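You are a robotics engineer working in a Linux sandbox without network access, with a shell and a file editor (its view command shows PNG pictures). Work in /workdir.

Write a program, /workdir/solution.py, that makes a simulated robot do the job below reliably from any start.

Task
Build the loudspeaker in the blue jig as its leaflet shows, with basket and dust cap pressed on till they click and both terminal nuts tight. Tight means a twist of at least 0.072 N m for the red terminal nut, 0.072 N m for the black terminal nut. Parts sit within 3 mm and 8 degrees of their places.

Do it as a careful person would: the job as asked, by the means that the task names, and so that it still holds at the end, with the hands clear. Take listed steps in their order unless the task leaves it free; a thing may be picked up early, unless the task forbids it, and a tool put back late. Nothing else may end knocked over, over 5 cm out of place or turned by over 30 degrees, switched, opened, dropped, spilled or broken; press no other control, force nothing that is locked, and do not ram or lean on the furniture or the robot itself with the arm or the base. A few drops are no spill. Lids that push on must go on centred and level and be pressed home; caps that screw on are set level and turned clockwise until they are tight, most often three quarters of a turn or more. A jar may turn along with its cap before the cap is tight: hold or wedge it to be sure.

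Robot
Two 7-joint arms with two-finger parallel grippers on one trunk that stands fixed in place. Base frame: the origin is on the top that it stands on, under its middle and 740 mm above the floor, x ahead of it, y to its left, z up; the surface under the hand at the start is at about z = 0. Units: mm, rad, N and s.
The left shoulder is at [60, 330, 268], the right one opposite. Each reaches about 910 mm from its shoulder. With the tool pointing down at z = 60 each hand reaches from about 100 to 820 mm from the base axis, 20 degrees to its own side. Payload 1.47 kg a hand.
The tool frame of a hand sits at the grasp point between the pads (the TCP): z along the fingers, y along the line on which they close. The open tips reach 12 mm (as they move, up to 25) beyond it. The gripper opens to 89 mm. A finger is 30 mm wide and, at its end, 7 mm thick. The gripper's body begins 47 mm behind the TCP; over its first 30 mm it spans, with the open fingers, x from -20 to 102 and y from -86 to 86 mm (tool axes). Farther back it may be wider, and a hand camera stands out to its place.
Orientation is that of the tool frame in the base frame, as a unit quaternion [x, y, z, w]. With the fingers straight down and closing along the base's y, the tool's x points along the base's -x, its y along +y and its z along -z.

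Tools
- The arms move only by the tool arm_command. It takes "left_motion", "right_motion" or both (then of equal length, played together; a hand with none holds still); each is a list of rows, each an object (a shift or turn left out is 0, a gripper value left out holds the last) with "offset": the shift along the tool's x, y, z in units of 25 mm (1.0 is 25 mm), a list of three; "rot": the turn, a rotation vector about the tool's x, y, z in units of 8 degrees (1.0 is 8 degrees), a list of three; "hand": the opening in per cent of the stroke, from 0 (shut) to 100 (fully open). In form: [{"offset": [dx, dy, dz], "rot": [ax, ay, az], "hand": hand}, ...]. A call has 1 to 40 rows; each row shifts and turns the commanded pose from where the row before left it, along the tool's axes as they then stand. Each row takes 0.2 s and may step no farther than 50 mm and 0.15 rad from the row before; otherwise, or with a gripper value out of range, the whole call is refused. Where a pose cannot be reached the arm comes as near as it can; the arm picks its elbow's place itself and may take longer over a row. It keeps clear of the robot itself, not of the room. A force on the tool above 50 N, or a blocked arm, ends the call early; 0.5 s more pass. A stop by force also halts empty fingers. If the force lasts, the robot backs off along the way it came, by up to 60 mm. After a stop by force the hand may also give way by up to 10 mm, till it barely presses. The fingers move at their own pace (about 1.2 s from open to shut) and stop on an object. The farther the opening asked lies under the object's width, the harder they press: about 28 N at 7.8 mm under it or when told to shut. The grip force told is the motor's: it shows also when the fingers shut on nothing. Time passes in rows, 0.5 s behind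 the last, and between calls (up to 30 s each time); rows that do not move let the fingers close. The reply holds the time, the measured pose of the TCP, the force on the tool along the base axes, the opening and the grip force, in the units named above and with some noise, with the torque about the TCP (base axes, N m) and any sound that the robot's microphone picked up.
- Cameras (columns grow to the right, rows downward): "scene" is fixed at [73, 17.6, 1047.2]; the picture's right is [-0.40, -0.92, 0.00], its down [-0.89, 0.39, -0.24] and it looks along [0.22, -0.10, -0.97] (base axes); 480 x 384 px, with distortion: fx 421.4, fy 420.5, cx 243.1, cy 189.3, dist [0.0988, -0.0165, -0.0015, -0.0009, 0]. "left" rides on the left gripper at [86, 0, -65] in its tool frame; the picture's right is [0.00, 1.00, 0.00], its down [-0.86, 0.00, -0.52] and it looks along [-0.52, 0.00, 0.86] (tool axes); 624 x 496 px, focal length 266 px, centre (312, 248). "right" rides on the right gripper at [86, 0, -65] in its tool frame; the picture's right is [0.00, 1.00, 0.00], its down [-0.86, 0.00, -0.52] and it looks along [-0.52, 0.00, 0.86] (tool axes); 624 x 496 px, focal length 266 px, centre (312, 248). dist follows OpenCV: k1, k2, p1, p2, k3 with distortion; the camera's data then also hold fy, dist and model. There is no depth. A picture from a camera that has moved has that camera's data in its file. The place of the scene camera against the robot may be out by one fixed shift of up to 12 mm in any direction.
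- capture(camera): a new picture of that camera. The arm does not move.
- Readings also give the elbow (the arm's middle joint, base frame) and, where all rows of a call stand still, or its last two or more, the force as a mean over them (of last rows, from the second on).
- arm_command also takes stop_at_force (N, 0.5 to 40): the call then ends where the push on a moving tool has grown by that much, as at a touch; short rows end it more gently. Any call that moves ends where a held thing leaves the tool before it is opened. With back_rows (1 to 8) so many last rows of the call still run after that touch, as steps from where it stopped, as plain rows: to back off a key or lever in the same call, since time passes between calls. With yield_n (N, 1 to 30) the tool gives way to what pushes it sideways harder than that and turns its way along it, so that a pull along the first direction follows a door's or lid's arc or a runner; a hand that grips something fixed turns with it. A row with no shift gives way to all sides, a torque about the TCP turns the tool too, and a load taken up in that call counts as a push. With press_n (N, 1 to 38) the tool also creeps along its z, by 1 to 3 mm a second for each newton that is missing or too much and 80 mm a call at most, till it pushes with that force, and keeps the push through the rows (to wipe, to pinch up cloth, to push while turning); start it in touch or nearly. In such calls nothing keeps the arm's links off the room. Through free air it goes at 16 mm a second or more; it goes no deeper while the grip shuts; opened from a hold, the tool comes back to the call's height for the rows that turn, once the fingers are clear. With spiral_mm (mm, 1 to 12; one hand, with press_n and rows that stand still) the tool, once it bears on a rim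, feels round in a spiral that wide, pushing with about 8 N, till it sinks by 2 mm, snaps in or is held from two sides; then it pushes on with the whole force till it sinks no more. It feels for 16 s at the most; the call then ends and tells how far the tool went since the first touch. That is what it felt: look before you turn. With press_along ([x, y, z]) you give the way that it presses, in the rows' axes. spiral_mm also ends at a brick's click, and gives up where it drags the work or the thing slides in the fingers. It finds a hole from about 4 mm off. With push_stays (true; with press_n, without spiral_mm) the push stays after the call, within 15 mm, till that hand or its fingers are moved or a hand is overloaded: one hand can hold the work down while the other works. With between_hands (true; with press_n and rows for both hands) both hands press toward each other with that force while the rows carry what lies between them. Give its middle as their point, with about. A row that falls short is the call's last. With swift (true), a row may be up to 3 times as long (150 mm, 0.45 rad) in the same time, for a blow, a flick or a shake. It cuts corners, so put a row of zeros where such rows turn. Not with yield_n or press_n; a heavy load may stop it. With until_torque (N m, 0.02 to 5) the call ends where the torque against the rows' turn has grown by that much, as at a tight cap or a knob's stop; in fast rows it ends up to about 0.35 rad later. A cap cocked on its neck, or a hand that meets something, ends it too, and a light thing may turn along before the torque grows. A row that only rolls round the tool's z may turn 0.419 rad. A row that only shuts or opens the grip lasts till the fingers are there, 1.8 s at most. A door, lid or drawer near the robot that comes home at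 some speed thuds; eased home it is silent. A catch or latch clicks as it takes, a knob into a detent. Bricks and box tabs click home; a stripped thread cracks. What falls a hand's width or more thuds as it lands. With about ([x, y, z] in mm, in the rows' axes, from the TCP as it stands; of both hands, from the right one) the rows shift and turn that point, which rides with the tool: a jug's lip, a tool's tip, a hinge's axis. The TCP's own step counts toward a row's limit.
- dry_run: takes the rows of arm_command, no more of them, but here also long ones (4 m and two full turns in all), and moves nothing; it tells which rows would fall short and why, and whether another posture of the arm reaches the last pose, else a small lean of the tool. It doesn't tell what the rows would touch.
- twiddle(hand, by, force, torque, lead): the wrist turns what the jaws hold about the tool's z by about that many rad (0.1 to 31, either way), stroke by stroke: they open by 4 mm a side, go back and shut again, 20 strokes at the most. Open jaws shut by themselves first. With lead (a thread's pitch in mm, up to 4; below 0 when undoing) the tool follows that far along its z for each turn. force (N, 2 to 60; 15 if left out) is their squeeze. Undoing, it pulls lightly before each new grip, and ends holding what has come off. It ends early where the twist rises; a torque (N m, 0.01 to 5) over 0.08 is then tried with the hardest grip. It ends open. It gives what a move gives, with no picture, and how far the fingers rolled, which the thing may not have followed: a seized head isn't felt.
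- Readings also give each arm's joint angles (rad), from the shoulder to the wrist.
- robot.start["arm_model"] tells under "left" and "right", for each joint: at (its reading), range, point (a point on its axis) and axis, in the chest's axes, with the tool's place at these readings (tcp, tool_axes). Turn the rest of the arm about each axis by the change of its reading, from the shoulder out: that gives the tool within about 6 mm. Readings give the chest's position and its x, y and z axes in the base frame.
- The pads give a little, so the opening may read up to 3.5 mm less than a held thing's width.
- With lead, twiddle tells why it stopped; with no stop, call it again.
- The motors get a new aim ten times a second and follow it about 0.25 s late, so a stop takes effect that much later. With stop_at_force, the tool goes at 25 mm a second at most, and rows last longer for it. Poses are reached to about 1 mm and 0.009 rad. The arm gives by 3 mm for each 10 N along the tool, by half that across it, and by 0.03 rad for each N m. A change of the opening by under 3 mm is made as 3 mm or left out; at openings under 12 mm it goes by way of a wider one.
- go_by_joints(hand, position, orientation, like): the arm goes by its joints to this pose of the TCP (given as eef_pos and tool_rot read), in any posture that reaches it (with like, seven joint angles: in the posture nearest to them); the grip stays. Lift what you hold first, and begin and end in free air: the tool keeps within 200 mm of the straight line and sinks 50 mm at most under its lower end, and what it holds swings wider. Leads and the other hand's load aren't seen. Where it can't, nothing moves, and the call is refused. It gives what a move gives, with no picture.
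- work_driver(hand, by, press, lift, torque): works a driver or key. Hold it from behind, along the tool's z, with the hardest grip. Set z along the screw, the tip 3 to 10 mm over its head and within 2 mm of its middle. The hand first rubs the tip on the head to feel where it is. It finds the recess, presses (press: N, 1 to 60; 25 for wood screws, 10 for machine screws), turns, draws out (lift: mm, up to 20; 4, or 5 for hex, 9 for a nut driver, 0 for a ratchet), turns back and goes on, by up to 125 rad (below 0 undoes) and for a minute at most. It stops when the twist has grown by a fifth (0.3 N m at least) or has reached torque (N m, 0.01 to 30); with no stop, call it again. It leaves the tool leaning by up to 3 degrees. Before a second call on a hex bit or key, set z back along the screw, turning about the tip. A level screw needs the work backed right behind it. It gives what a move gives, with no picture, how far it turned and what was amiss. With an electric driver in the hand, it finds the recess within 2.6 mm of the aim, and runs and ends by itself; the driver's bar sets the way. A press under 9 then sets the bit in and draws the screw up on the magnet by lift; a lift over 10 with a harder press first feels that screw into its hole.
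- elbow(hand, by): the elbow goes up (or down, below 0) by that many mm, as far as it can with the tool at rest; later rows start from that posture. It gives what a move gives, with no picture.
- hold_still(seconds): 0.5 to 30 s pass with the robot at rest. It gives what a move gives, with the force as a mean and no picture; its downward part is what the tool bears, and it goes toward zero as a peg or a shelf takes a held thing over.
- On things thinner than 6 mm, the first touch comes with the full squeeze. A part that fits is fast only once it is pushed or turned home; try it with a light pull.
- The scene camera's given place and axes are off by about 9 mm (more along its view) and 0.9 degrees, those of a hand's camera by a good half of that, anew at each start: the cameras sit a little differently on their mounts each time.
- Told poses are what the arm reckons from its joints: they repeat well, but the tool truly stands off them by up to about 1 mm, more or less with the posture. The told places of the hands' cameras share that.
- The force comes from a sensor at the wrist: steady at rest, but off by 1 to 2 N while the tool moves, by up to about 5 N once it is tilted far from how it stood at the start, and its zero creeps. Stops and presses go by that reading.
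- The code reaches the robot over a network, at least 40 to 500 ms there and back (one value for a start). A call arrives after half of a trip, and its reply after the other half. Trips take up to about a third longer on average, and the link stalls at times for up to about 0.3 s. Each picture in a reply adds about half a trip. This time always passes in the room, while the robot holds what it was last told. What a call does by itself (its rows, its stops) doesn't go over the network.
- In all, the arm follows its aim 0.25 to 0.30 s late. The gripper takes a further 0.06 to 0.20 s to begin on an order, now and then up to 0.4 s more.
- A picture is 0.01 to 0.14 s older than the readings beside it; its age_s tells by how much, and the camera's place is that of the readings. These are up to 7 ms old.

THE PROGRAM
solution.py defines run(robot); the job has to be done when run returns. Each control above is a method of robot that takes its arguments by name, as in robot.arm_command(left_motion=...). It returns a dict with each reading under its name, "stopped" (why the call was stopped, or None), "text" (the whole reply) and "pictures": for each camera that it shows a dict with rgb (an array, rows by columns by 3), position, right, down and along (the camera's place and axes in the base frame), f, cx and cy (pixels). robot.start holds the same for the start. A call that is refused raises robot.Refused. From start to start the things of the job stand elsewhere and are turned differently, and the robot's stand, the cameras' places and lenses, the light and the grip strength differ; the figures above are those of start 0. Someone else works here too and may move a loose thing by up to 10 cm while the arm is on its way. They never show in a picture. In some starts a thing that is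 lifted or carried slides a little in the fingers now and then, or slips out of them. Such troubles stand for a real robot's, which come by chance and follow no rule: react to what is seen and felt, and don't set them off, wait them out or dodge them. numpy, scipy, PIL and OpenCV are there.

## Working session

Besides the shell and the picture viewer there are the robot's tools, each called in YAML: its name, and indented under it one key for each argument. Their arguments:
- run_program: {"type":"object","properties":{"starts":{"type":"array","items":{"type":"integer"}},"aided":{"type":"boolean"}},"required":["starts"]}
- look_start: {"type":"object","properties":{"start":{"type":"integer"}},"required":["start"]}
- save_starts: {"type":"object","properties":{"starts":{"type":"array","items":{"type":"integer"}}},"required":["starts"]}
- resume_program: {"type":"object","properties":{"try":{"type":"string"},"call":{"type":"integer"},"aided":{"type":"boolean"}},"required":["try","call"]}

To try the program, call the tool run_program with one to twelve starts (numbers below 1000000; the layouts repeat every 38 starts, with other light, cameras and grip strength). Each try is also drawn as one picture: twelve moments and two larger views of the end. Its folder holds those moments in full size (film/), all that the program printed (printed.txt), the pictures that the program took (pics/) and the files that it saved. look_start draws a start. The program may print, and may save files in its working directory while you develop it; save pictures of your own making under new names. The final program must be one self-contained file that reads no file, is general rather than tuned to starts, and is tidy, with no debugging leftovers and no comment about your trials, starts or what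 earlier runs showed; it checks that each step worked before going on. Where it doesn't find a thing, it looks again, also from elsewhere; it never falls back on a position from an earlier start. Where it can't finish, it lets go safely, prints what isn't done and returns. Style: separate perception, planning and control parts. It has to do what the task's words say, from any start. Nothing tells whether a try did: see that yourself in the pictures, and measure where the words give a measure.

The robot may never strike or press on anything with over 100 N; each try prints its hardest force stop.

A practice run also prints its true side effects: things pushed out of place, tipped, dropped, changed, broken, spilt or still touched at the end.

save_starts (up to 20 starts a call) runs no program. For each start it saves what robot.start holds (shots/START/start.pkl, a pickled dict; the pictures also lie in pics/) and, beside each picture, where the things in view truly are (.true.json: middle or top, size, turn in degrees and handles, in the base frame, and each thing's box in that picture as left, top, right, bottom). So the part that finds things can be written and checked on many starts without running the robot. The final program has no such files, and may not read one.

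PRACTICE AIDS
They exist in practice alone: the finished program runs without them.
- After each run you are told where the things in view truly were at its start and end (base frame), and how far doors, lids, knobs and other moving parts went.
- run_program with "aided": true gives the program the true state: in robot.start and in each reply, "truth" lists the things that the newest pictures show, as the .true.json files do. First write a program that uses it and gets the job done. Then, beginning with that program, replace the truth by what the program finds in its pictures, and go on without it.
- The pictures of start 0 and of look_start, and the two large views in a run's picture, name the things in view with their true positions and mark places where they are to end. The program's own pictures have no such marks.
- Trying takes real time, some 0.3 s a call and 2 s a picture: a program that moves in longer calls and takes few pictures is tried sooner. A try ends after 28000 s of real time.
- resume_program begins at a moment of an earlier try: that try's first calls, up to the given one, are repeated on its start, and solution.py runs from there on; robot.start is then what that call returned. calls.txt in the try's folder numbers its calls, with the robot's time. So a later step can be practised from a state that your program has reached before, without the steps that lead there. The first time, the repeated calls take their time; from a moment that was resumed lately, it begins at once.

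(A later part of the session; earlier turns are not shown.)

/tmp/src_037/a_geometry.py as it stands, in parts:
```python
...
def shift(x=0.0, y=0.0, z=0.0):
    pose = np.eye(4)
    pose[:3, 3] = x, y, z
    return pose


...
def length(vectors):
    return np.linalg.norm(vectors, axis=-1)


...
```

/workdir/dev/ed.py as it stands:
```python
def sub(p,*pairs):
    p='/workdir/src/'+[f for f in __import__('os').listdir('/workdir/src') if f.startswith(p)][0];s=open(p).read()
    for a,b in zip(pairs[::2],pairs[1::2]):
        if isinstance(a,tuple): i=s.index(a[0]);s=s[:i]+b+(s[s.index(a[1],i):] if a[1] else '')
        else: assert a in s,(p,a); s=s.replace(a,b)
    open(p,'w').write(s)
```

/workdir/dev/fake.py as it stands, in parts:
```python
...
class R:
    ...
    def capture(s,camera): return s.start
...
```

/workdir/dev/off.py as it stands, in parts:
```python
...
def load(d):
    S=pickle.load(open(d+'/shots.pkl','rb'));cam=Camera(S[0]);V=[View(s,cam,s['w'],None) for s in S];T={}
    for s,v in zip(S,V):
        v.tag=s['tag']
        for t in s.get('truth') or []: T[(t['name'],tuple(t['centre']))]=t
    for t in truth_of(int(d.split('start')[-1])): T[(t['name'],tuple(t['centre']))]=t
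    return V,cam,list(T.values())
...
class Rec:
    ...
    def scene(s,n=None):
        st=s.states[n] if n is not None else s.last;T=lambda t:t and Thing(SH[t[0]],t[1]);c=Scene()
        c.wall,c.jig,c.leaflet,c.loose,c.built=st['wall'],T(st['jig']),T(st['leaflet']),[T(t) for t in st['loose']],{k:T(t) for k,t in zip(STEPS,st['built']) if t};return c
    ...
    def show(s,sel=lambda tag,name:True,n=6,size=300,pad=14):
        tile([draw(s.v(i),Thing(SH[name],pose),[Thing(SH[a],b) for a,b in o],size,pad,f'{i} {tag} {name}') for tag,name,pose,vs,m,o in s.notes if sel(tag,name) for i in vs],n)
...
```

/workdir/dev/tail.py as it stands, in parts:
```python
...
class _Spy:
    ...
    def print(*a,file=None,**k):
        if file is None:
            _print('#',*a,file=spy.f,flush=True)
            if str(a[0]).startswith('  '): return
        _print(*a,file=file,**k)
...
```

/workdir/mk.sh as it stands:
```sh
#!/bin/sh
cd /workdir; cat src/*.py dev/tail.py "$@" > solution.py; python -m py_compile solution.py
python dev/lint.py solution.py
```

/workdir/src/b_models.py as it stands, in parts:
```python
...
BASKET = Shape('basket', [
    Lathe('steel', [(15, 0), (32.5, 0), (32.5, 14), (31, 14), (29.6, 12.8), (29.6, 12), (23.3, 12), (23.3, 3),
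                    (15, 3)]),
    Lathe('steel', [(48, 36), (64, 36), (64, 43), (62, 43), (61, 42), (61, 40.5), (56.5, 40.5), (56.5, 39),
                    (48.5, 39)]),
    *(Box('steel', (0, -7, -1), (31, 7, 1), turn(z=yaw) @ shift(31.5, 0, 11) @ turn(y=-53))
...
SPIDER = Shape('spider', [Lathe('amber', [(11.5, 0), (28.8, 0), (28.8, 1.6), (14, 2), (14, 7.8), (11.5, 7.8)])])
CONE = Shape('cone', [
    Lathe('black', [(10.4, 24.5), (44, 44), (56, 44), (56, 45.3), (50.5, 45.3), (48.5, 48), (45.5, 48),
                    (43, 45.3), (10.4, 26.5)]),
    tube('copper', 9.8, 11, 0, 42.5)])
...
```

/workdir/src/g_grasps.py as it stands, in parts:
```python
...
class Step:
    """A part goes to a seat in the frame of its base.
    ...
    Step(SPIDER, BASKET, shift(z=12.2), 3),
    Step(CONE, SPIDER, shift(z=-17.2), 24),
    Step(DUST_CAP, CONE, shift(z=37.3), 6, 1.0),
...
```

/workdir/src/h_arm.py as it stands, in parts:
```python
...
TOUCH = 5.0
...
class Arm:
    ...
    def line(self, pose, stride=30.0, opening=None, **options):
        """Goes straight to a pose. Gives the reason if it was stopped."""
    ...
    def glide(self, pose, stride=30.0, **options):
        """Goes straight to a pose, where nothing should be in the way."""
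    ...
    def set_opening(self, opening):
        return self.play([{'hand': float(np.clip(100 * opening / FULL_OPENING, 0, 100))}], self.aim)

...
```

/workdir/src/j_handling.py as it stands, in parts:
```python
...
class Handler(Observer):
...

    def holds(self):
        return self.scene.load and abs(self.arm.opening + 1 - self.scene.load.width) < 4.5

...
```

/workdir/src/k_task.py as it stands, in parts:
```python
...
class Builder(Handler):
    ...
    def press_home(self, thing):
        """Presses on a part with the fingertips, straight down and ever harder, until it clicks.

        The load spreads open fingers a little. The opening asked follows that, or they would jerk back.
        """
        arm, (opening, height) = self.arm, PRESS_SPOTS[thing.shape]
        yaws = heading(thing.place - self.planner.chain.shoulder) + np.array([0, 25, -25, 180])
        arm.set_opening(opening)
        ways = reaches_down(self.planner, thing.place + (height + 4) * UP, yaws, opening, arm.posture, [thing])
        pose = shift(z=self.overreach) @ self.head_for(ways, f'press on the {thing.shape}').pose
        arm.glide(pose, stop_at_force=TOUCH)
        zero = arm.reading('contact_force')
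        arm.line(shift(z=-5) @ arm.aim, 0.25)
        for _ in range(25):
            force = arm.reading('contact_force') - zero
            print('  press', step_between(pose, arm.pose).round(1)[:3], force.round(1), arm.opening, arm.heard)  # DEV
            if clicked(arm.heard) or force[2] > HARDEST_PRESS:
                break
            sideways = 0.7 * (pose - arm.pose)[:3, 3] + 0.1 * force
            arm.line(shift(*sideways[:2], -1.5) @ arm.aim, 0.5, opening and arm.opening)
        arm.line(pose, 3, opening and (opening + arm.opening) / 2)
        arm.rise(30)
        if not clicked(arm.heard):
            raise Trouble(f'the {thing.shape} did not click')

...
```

```bash
cd /workdir; cat > /tmp/a.py <<'E'
exec(open('/workdir/dev/off.py').read())
r=Rec('042_start98');r.notes=[n for n in r.notes if n[0]=='built' and n[1]=='spider'];r.show(n=2,size=450)
E
python /tmp/a.py; sed -n '/^def refine/,/^def align/p' src/c_*.py
```

```text
def refine(thing, views, others=(), span=0.0, rise=0.5, tilt=0.0, reaches=(3, 2, 1.5, 1.5)):
    """Fits a thing to some views. Gives the fitted thing and the share of its outline that they bear out.

    Span is how far to search sideways; rise and tilt are how much its height and its tilt may be out.
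    """
    outlines, turnable = outlines_of(thing, views, others), not thing.shape.round or abs(thing.pose[2, 2]) < 0.7
    if outlines and span:
        turns = np.degrees(np.linspace(-span, span, 7) / 60) if turnable else [0]
        thing = Thing(thing.shape, search(outlines, thing.pose, span, max(1.0, span / 7), turns))
        outlines = outlines_of(thing, views, others) if span > 4 else outlines
    if not outlines:
        return thing, 0.0

    def fit_from(start):
        step = settle(outlines, lambda values: [nudged(start, values)] * len(outlines),
                      [3, 3, rise, tilt, tilt, 4 * turnable], reaches)
        supports = [outline.support(nudged(start, step)) for outline in outlines]
        return Thing(thing.shape, nudged(start, step)), np.average(supports, weights=[o.share for o in outlines])

    fit = fit_from(thing.pose)
    if thing.shape is GASKET and span:
        fit = fit_from(fit[0].pose @ along_arc(arc_offset(fit[0], [outline.view for outline in outlines], others)))
    return fit


def arc_offset(gasket, views, others):
    """How far a gasket segment lies on along its arc, judged by where its tint ends. Its edges hardly tell that."""
    angles, offsets = np.arange(20, 60.1, 0.5), np.arange(-10, 10.1, 0.5)
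    scores = -0.2 * np.abs(offsets)
    for view, side in itertools.product(views, (1, -1)):
        track = GASKET_RADIUS * (toward(side * angles) - toward(0.0)) + (GASKET.height - 0.5) * UP
        seen = unhidden(view, carry(gasket.pose, track), others)
        tints = sample(view.tints, view.project(carry(gasket.pose, track))) / [0.08, 0.08, 0.4]
        alike = np.exp(-length(tints - np.median(tints[(angles > 26) & (angles < 34)], 0)) ** 2)
        if seen[(angles > 26) & (angles < 48)].all() and alike[angles < 32].mean() > 0.7:
            met = GASKET.trace(carry(inverse(gasket.pose), view.eye), track)[0] != ''
            weights = np.where(angles <= 40, 1, met / 2)
            scores += np.correlate(np.pad(seen * (alike - 0.5), len(offsets) // 2), weights)[::side]
    return offsets[scores.argmax()]


def best_of(fits):
    return max(fits, key=lambda fit: fit[1])


def align_with_readings(camera, views):
```

View /workdir/v/a.jpg

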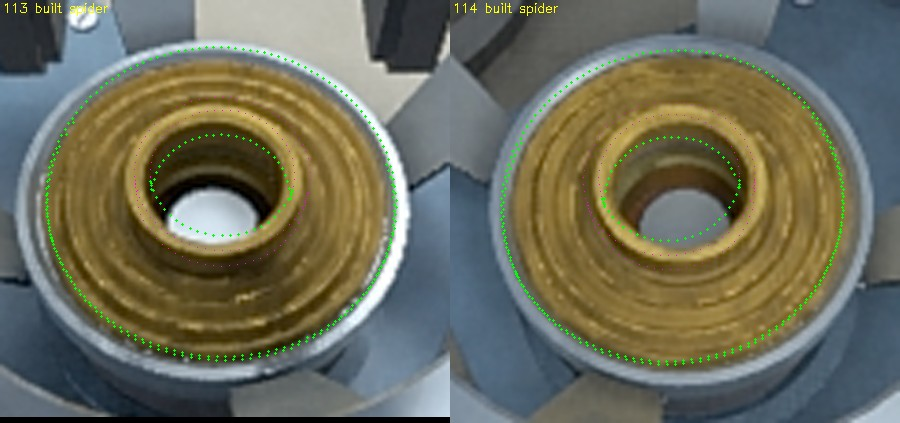

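```bash
cd /workdir; python - <<'E'
exec(open('/workdir/dev/ed.py').read())
sub('g_',"Step(CONE, SPIDER, shift(z=-17.2), 24)","Step(CONE, BASKET, shift(z=-5), 24)")
E
for d in runs/034_* runs/038_* runs/042_*; do grep '^#' $d/log.txt | awk '/---/{s=$3} /spiral/{print s}'; done | sort | uniq -c; ./pr 042_start92 | sed -n '/--- black nut/,/--- dust cap/p' | grep -v -e '^stroke' -e '^basket' | cut -c1-120 | head -64
```

```text
      7 basket
     18 cone
      1 copper
      4 dust
--- black nut 743.7 429
locate black nut [0.5 -0.1 0.1] [180.1 -332.6 -0.1] 1.0
down black nut lean 25 20.5 0.0 False [0.1 0.5 0.1 0 0 -0.1]
Trouble: the fingers do not hold the black nut.
found black nut [230 -316 0] 0 0.98
--- black nut 774.4 448
either way [0 0.02 0.99] [180 0.79 0.97]
locate black nut [0.3 -0.2 0] [230.5 -315.8 0] 0.99
down black nut lean 8 20.5 20.8 False [-0.6 -0.2 -0.3 0.2 -0.1 -0.1]
grip [0.6 0.2 -0.1] 0.68
load 20.8 [-2.9 0.2 3.1 -0.9 1.6 0.1] 0.3
aside [373 -396 28.] 0 [-0.2 0.7 0 0.1 -0.3 -0.1]
either way [0 -0.09 0.97] [180 0.99 0.98]
locate black nut [0.2 0.6 -0.1] [366.2 -393.9 -0.1] 0.97
down black nut lean 0 20.5 20.8 True [-0.8 0 0.1 0.2 0.1 -0.1]
grip [0 0.2 0] 0.71
load 20.4 [-0.5 0.1 0] 0.4
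stud [0.3 0.1 -4.8] [0 -0.9 0.4] 0.4 False
on [0.4 0.1 -4.1] [-0.3 -0.7 0.4]
built black nut [-0.1 -0.4 0.9 -0.9 0.3 0] 0.89 True
twists [0 0.09 0.09 0.11 0.14 0.15]
built black nut [0.1 -0.1 0.3 -0.7 -0.1 0] 0.78 True
--- spider 1009.1 568
locate spider [0.1 -0.2 -0.8] [171.7 -165.3 -1] 0.98
down spider lean 8 28 27.9 False [0.1 -0.2 0.2 -0.1 0 0.1]
grip [0.1 0.3 0] 0.86
load 27.9 [-0.2 0.1 0.7 -0.2 -1.2 0] 0.3
aside [214 -116 30.] 0 [-0.1 0 -0.8 0 -0.1 0]
either way [0 -0.67 0.95] [180 -0.27 0.53]
locate spider [0.1 -0.2 -0.7] [222.1 -118.7 -0.7] 0.95
down spider lean 0 28 27.9 True [-0.4 -0.3 0.1 0.1 0.1 0]
grip [0 0 0 0 0 0.] 0.72
Trouble: stopped (right hand): the held thing left the tool.
found spider [307 -156 0.] 0 0.8
--- spider 1079.4 609
either way [0 0.41 0.66] [180 -0.47 0.64]
locate spider [-0.2 -0.2 0.4] [307.1 -156.1 0.4] 0.66
Trouble: stopped in row 3 (right hand): the force on the tool changed by as much as was asked.
found spider [308 -156 0.] 0 0.83
--- spider 1111.2 626
either way [0 0.36 0.77] [180 -0.2 0.65]
locate spider [-0.5 -0.1 0.4] [307.2 -156 0.4] 0.77
Trouble: stopped in row 3 (right hand): the force on the tool changed by as much as was asked.
found spider [308 -156 0.] 0 0.85
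--- spider 1146.6 643
either way [0 0.51 0.74] [180 -0.29 0.64]
locate spider [-0.4 0 0.5] [307.2 -156 0.5] 0.74
Trouble: stopped in row 3 (right hand): the force on the tool changed by as much as was asked.
found spider [307 -155 1.] 0 0.87
--- spider 1179.8 660
either way [0 0.01 0.78] [180 -0.02 0.65]
locate spider [0.2 -0.2 0] [307.3 -155.3 0] 0.78
down spider lean 8 28 28.3 False [0.2 0.6 0.5 0 -0.1 0.2]
grip [0 0 0] 0.0
load 28.3 [-1.3 0.3 -0.1 0 3.7 0] 1.2
aside [305 -117 31.] 4 [-0.1 0.2 0 -0.2 0.1 0.1]
found spider [305 -118 0] 0 0.97
either way [0 -0.54 0.92] [180 -0.15 0.51]
locate spider [0.2 0.1 -0.5] [305.5 -118 -0.5] 0.92
down spider lean 0 28 28.3 True [0.1 -0.2 0 0 0 -0.1]
grip [-0.1 0 0] 0.78
load 28.3 [0.3 -0.3 -0.5 1.5 -0.8 0] 0.4
seat [0.4 0.1 -1.3 0 0 0.1] [-0.5 -0.4 1.9] False
built spider [-0.1 1 -0.4 -1.7 -0.6 0] 0.78 True
```

```bash
cd /workdir; ./lg 042_start92 612 672 200 | grep -E "stop_at|hand': 0"; cat > /tmp/a.py <<'E'
exec(open('/workdir/dev/off.py').read())
r=Rec('042_start92');N=[n for n in r.notes if n[0] in('locate','grip') and n[1]=='spider'];print([n[0] for n in N]);r.notes=[N[4],N[7],N[8]];r.show(n=5,size=260,pad=40)
E
python /tmp/a.py
```

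```text
617 ac {(3,{[-0.005,-0.002,1.121],}),'stop_at_force': 5.0} -> 1097.0 [306.7,-156.6,31.2] [-0.5,0.1,1.7] [-0.03,-0.01,0.0] 40.7 0.2 ["stopped in row 3: force's line,as far along as the tool got"]
634 ac {(3,{[-0.006,0.007,1.121],}),'stop_at_force': 5.0} -> 1133.0 [301.8,-149.2,30.7] [-0.5,0.0,1.7] [0.02,-0.02,0.0] 41.2 0.4 ["stopped in row 3: force's line,as far along as the tool got"]
651 ac {(3,{[-0.0,0.0,1.116],}),'stop_at_force': 5.0} -> 1167.3 [300.6,-149.5,31.0] [-0.5,0.0,1.6] [0.06,-0.05,0.0] 40.7 0.2 ["stopped in row 3: force's line,as far along as the tool got"]
668 ac {(3,{[-0.002,-0.0,1.137],}),'stop_at_force': 5.0} -> 1208.0 [306.4,-153.4,30.4] [-0.2,-0.4,0.6] [0.08,-0.03,0.01] 41.2 0.2 []
669 ac {(1,{'hand': 0.0})} -> 1209.2 [306.6,-153.3,30.8] [0.3,-0.4,1.7] [0.11,-0.02,0.01] 28.3 27.7 []
['locate', 'grip', 'locate', 'grip', 'locate', 'locate', 'locate', 'locate', 'grip', 'locate', 'grip']
```

View /workdir/v/a.jpg

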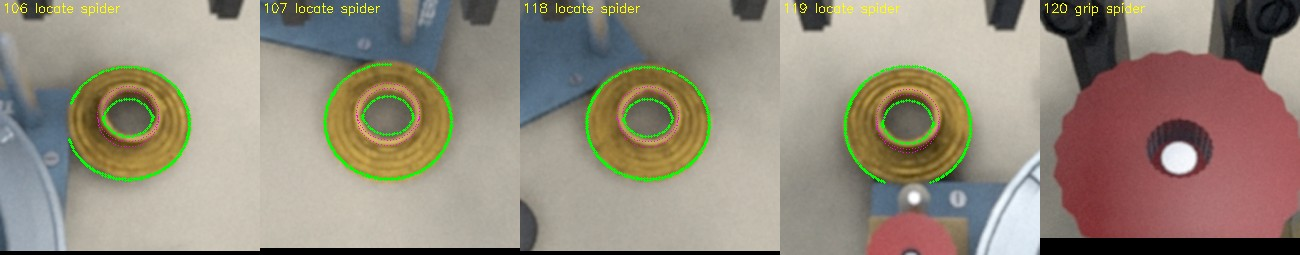

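```bash
cd /workdir; for r in 042_start112 042_start107 042_start113; do ./pr $r | sed -n '/--- dust cap/,/--- gasket/p' | grep -v -e '^basket' -e locate -e either -e grip| cut -c1-110; done; n=$(grep -n "heard: snap" runs/042_start112/log.txt | tail -1 | sed -E 's/^[0-9]+:([0-9]+).*/\1/'); ./lg 042_start112 $((n-3)) $((n+1)) 200; python - <<'E'
import json;print([t for t in json.load(open('/workdir/shots/0/pics/000_scene.true.json'))['things'] if 'dust' in t['name']])
E
```

```text
--- dust cap 1194.1 618
down dust cap lean 0 30 28.9 True [-0.3 0.6 -0.3 0.2 0.2 0]
load 28.9 [1.1 -0.1 -0.9 0.9 -0.9 0] 0.2
seat [0.6 -0.9 3.5 0.2 -0.1 0.1] [-0.5 0.4 0.7] True
seat [0.5 -0.9 3.4 0.1 -0.1 0.1] [-0.1 0.1 0.4] True
spiral [-0.1 3.5 -0.3 -0.1 0.1 -0.9] [-2.7 -3.4 7.6]
built dust cap [0.3 1.7 0.1 -1.2 -1 0] 0.75 True
press [-0.4 -0.6 -4.3] [0.1 0 0.3] 0.0 
press [0.5 0 -5.4] [-0.4 0 2.4] 0.0 snap
built dust cap [-1.1 1.5 -0.3 -1 2.1 0] 0.69 True
--- gasket segment 1280.8 659
--- dust cap 1299.3 678
down dust cap lean 16 30 29.0 False [-0.4 -0.5 0.3 0.2 -0.1 0.1]
load 29.0 [1.1 -0.1 -1.6 0.3 -1.3 -0.1] 0.3
aside [318 -260 30.] 0 [0.2 -0.7 0.4 0.1 0.1 0]
down dust cap lean 0 30 29.0 True [-0.6 0.1 0 0.3 0 0.2]
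load 29.0 [1 0.1 -1.8 -0.4 -2.2 0] 0.5
seat [0 0.2 -0.3 0.1 -0.1 -0.2] [0.8 -0.1 0.8] False
built dust cap [-0.1 0.9 0.5 1.9 0.6 0] 0.68 True
press [-0.3 -0.1 -3.8] [0.2 0.2 0.2] 0.0 snap
built dust cap [-0.1 0.4 1.6 -0.9 1 0] 0.74 False
built dust cap [-0.1 0.2 1.4 -1 1.5 0] 0.74 True
--- gasket segment 1394.4 737
--- dust cap 1090.6 538
down dust cap lean 8 30 29.2 False [-0.4 0.7 -0.2 -0.1 0 -0.1]
load 29.2 [-0.2 0.1 0] 0.2
aside [328 -254 28.] 0 [0.1 0.3 0.5]
down dust cap lean 0 30 29.2 True [-0.4 0.1 0.1 -0.1 -0.1 -0.1]
load 29.2 [0.1 0.1 0] 0.1
seat [0.4 0 2.7 0 0.2 0] [0.6 -0.1 0.5] True
seat [0.6 -0.1 -0.5 0 0.2 0] [-0.1 0.6 2.1] False
built dust cap [0.7 0.4 0.1 -0.8 -0.1 0] 0.8 True
press [-0.5 -0.1 -4.5] [-0.2 -0.6 -0.3] 0.0 
press [-0.1 0.2 -5] [-0.4 -0.7 2.4] 0.0 
press [0.1 0.1 -5] [-1.1 -1.2 4.4] 0.0 
press [0.2 0.1 -5.1] [-2.1 -1.3 8.6] 0.0 
press [0.3 0 -6.2] [-2.4 -1.5 8.8] 0.0 snap
built dust cap [0.9 0.4 0.2 0 1 0] 0.68 True
--- gasket segment 1224.8 599
649 gj {'position': [385.67,-333.65,124.2],} -> 1263.8 [386.0,-334.6,124.0] [-0.3,0.3,0.2] [-0.04,-0.03,0.0] 0.0 22.7 []
650 ac {(1,{[0.0,-0.0,0.796],}),'stop_at_force': 5.0} -> 1265.4 [385.6,-334.3,104.7] [-0.3,0.2,0.3] [-0.03,-0.05,0.0] 0.0 22.5 []
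651 ac {(21,{[0.0,-0.0,0.01],})} -> 1270.4 [385.3,-334.3,100.0] [-0.2,0.2,0.6] [-0.04,-0.03,0.0] 0.0 22.4 []
#   press [-0.4 -0.6 -4.3] [0.1 0.  0.3] 0.0 
652 ac {(4,{[0.004,-0.003,0.015],})} -> 1272.1 [386.2,-333.7,98.9] [-0.7,0.2,2.7] [-0.02,-0.04,0.0] 0.0 22.9 ['heard: snap']
#   press [ 0.5 -0.  -5.4] [-0.4  0.   2.4] 0.0 snap
653 ac {(3,{[-0.006,0.004,-0.087],})} -> 1273.5 [385.6,-333.8,105.5] [-0.1,0.2,0.3] [-0.02,-0.02,0.0] 0.0 22.8 []
[{'name': 'dust cap', 'centre': [260.0, -47.0, 7.0], 'size': [30.0, 30.0, 14.0], 'yaw': -137.0, 'tilt': 0, 'foot_top_z': [0.0, 14.0], 'box': [232, 204, 244, 216]}]
```

```bash
cd /workdir && cat > /tmp/e1.py <<'E'
def experiment(robot):
    def show(r): print(r['right_eef_pos'],r['right_contact_force'],r.get('heard'),r['stopped'])
    def tr():
        r=robot.capture(camera='right');print([(t['name'],t['centre'],t['tilt'],t['foot_top_z']) for t in r.get('truth',[]) if any(k in t['name'] for k in('dust cap','speaker cone'))])
    show(robot.start);tr()
    for i in range(5):
        r=robot.arm_command(right_motion=[{'offset':[0,0,0.02]}]*3);show(r)
        if r['right_contact_force'][2]>12: break
    show(robot.arm_command(right_motion=[{'offset':[0,0,-0.4]}]*3));tr()
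E
./mk.sh /tmp/e1.py
```

```text
(no output)
```

resume_program:
  try: "042_start112"
  call: 652
  aided: true

```text
start 112: the program ran to its end; ended at 1280 s after 7 calls; force stops 0; side effects: none; picture: runs/045_start112/film.png
truly, at the start (base frame, mm): pole plate middle [208.0, -353.0, 11.0], turned 1.0 degrees; copper ring middle [304.0, 35.0, 3.0], turned -178.0 degrees; ring magnet middle [165.0, -169.0, 6.0], turned -103.0 degrees; top plate middle [494.0, -433.0, 6.0], turned -6.0 degrees; red terminal collar middle [172.0, -421.0, 4.0], turned -124.0 degrees; black terminal collar middle [303.0, -240.0, 4.0], turned 31.0 degrees; yellow spider middle [391.0, -468.0, 4.0], turned -108.0 degrees; speaker cone middle [252.0, -474.0, 33.0], turned 118.0 degrees; gasket segment middle [599.0, -572.0, 5.0], turned 20.0 degrees; gasket segment middle [384.0, -620.0, 5.0], turned -43.0 degrees; gasket segment middle [77.0, -505.0, 5.0], turned -66.0 degrees; speaker basket middle [437.0, -163.0, 29.0], turned -177.0 degrees; red terminal nut middle [455.0, -289.0, 6.0], turned -135.0 degrees; black terminal nut middle [253.0, -624.0, 6.0], turned 114.0 degrees; dust cap middle [307.0, -612.0, 7.0], turned 56.0 degrees; brass thumb nut middle [372.0, 105.0, 6.0], turned -90.0 degrees
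truly, at the end (base frame, mm): pole plate middle [385.0, -335.0, 17.0], turned -80.0 degrees; copper ring middle [385.0, -334.0, 17.0], turned 131.0 degrees; top plate middle [385.0, -334.0, 26.0], turned -5.0 degrees; red terminal collar middle [307.0, -318.0, 71.0], turned 147.0 degrees; black terminal collar middle [308.0, -354.0, 71.0], turned 3.0 degrees; yellow spider middle [385.0, -334.0, 44.0], turned -108.0 degrees; speaker cone middle [385.0, -334.0, 47.0], turned 167.0 degrees; gasket segment middle [255.0, -480.0, 5.0], turned 91.0 degrees; gasket segment middle [599.0, -572.0, 5.0], turned 20.0 degrees; gasket segment middle [384.0, -620.0, 5.0], turned -43.0 degrees; gasket segment middle [77.0, -505.0, 5.0], turned -66.0 degrees; speaker basket middle [372.0, -334.0, 57.0], turned -88.0 degrees; red terminal nut middle [307.0, -318.0, 81.0], turned -129.0 degrees; black terminal nut middle [308.0, -354.0, 81.0], turned 110.0 degrees; dust cap middle [385.0, -334.0, 68.0], turned 141.0 degrees; loudspeaker leaflet middle [645.0, -255.0, 133.0], turned -91.0 degrees
[386.3, -333.6, 98.9] [-0.7, 0.2, 2.7] snap None
[('speaker cone', [385.0, -334.0, 47.0], 0, [23.0, 71.0]), ('dust cap', [386.0, -334.0, 68.0], 0, [60.0, 75.0])]
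[386.4, -333.6, 98.8] [-1.6, 0.1, 6.0] None None
[386.6, -333.6, 98.8] [-2.7, 0.2, 8.3] None None
[386.8, -333.7, 98.8] [-2.7, 0.3, 11.7] None None
[387.1, -333.8, 98.7] [-3.4, 0.3, 14.2] None None
[385.8, -334.0, 122.7] [-0.1, 0.0, 0.2] None None
[('speaker cone', [385.0, -334.0, 47.0], 0, [23.0, 71.0]), ('dust cap', [385.0, -334.0, 68.0], 0, [61.0, 75.0])]
cpu 1
```

```bash
cd /workdir && python - <<'E'
import cv2,numpy as np
ims=[cv2.imread(f'/workdir/runs/038_start{k}/film.png')[600:1000,708:1212] for k in (103,104)]
cv2.imwrite('/workdir/v/a.jpg',np.hstack(ims))
E
./lg 038_start103 345 350 260; ./lg 038_start104 304 308 260
```

```text
345 ac {(1,{'hand': 0.0})} -> 697.0 [307.6,-116.3,110.8] [0.0,0.0,-0.3] [0.01,-0.01,0.02] 20.9 28.1 []
346 ac {(30,{'rot': [0.0,0.0,1.125],[0.0,0.0,0.001]}),'until_torque': 0.06} -> 704.6 [307.3,-116.4,109.5] [-0.1,-0.1,-0.6] [0.11,0.03,0.02] 37.7 23.5 ['heard: thud']
#   stroke 270 [-0.1  0.   3.6  0.1 -0.1 90.1] [-0.1 -0.1 -0.6] 0.02 False thud
347 ac {(1,{'hand': 28.121})} -> 705.8 [307.2,-116.4,109.5] [-0.2,-0.1,-0.7] [0.1,0.01,0.02] 37.7 23.9 []
348 ac {(1,{[-0.002,-0.0,-0.56],})} -> 707.1 [307.5,-116.2,124.7] [0.1,0.0,-2.5] [0.1,0.07,0.0] 37.7 24.1 []
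349 ac {(1,{'hand': 30.934})} -> 708.3 [307.4,-116.2,124.3] [0.0,-0.1,-2.4] [0.1,0.03,0.01] 37.7 23.9 []
350 gj {'position': [307.37,-116.42,125.9],} -> 714.4 [307.5,-116.7,125.8] [-0.2,0.1,-2.7] [0.09,-0.14,0.0] 37.7 24.3 []
304 ac {(1,{'hand': 0.0})} -> 496.4 [307.6,-116.8,110.7] [-0.8,0.1,-0.2] [-0.02,-0.13,0.0] 20.5 28.2 []
305 ac {(30,{'rot': [0.0,0.0,1.125],[0.0,0.0,0.001]}),'until_torque': 0.06} -> 498.4 [305.9,-115.7,110.9] [-0.7,0.3,-0.6] [-0.03,-0.07,0.0] 0.0 21.8 ['heard: thud','stops so far: 1,the hardest at 50 N','stopped in row 8: the force on the tool passed its limit 
#   stroke 270 [ -1.5   1.5   4.4   0.1   0.4 -54.2] [-0.7  0.3 -0.6] 0.0 True thud
306 ac {(1,{'hand': 28.121})} -> 499.7 [305.9,-115.7,111.0] [-0.7,0.3,-0.5] [-0.03,-0.08,0.0] 24.8 0.1 ['stops so far: 1,the hardest at 50 N']
307 ac {(1,{[0.004,-0.0,-0.56],})} -> 500.5 [305.9,-115.6,125.2] [-0.6,0.2,-0.5] [-0.02,-0.07,-0.01] 24.8 0.0 ['stops so far: 1,the hardest at 50 N']
308 ac {(1,{'hand': 30.934})} -> 501.9 [305.8,-115.7,125.0] [-0.7,0.2,-0.7] [-0.01,-0.08,-0.01] 28.1 0.0 ['stops so far: 1,the hardest at 50 N']
```

View /workdir/v/a.jpg

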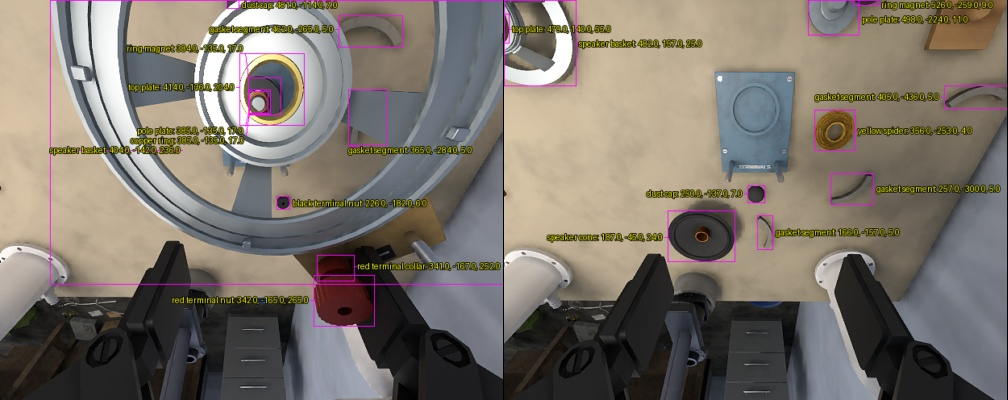

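```bash
cd /workdir; python - <<'E'
exec(open('/workdir/dev/ed.py').read())
sub('j_',"""        arm.glide(pose, stop_at_force=TOUCH)
        arm.set_opening(0)
        scene.load =""","""        suited = self.reach_in(pose) and suited
        arm.set_opening(0)
        scene.load =""",
"""    def holds(self):
        return scene""" if 0 else """    def holds(self):
""",'''    def reach_in(self, pose):
        """Brings the fingers round a thing. Tells if they got all the way; a thing that lies askew stops them early."""
        arm = self.arm
        try:
            arm.glide(pose, stop_at_force=TOUCH)
            return True
        except Trouble:
            if length((arm.pose - pose)[:3, 3]) > 3.5:
                raise
            arm.line(arm.aim @ shift(z=-1))
            return False

    def holds(self):
''')
E
./mk.sh
```

```text
(no output)
```

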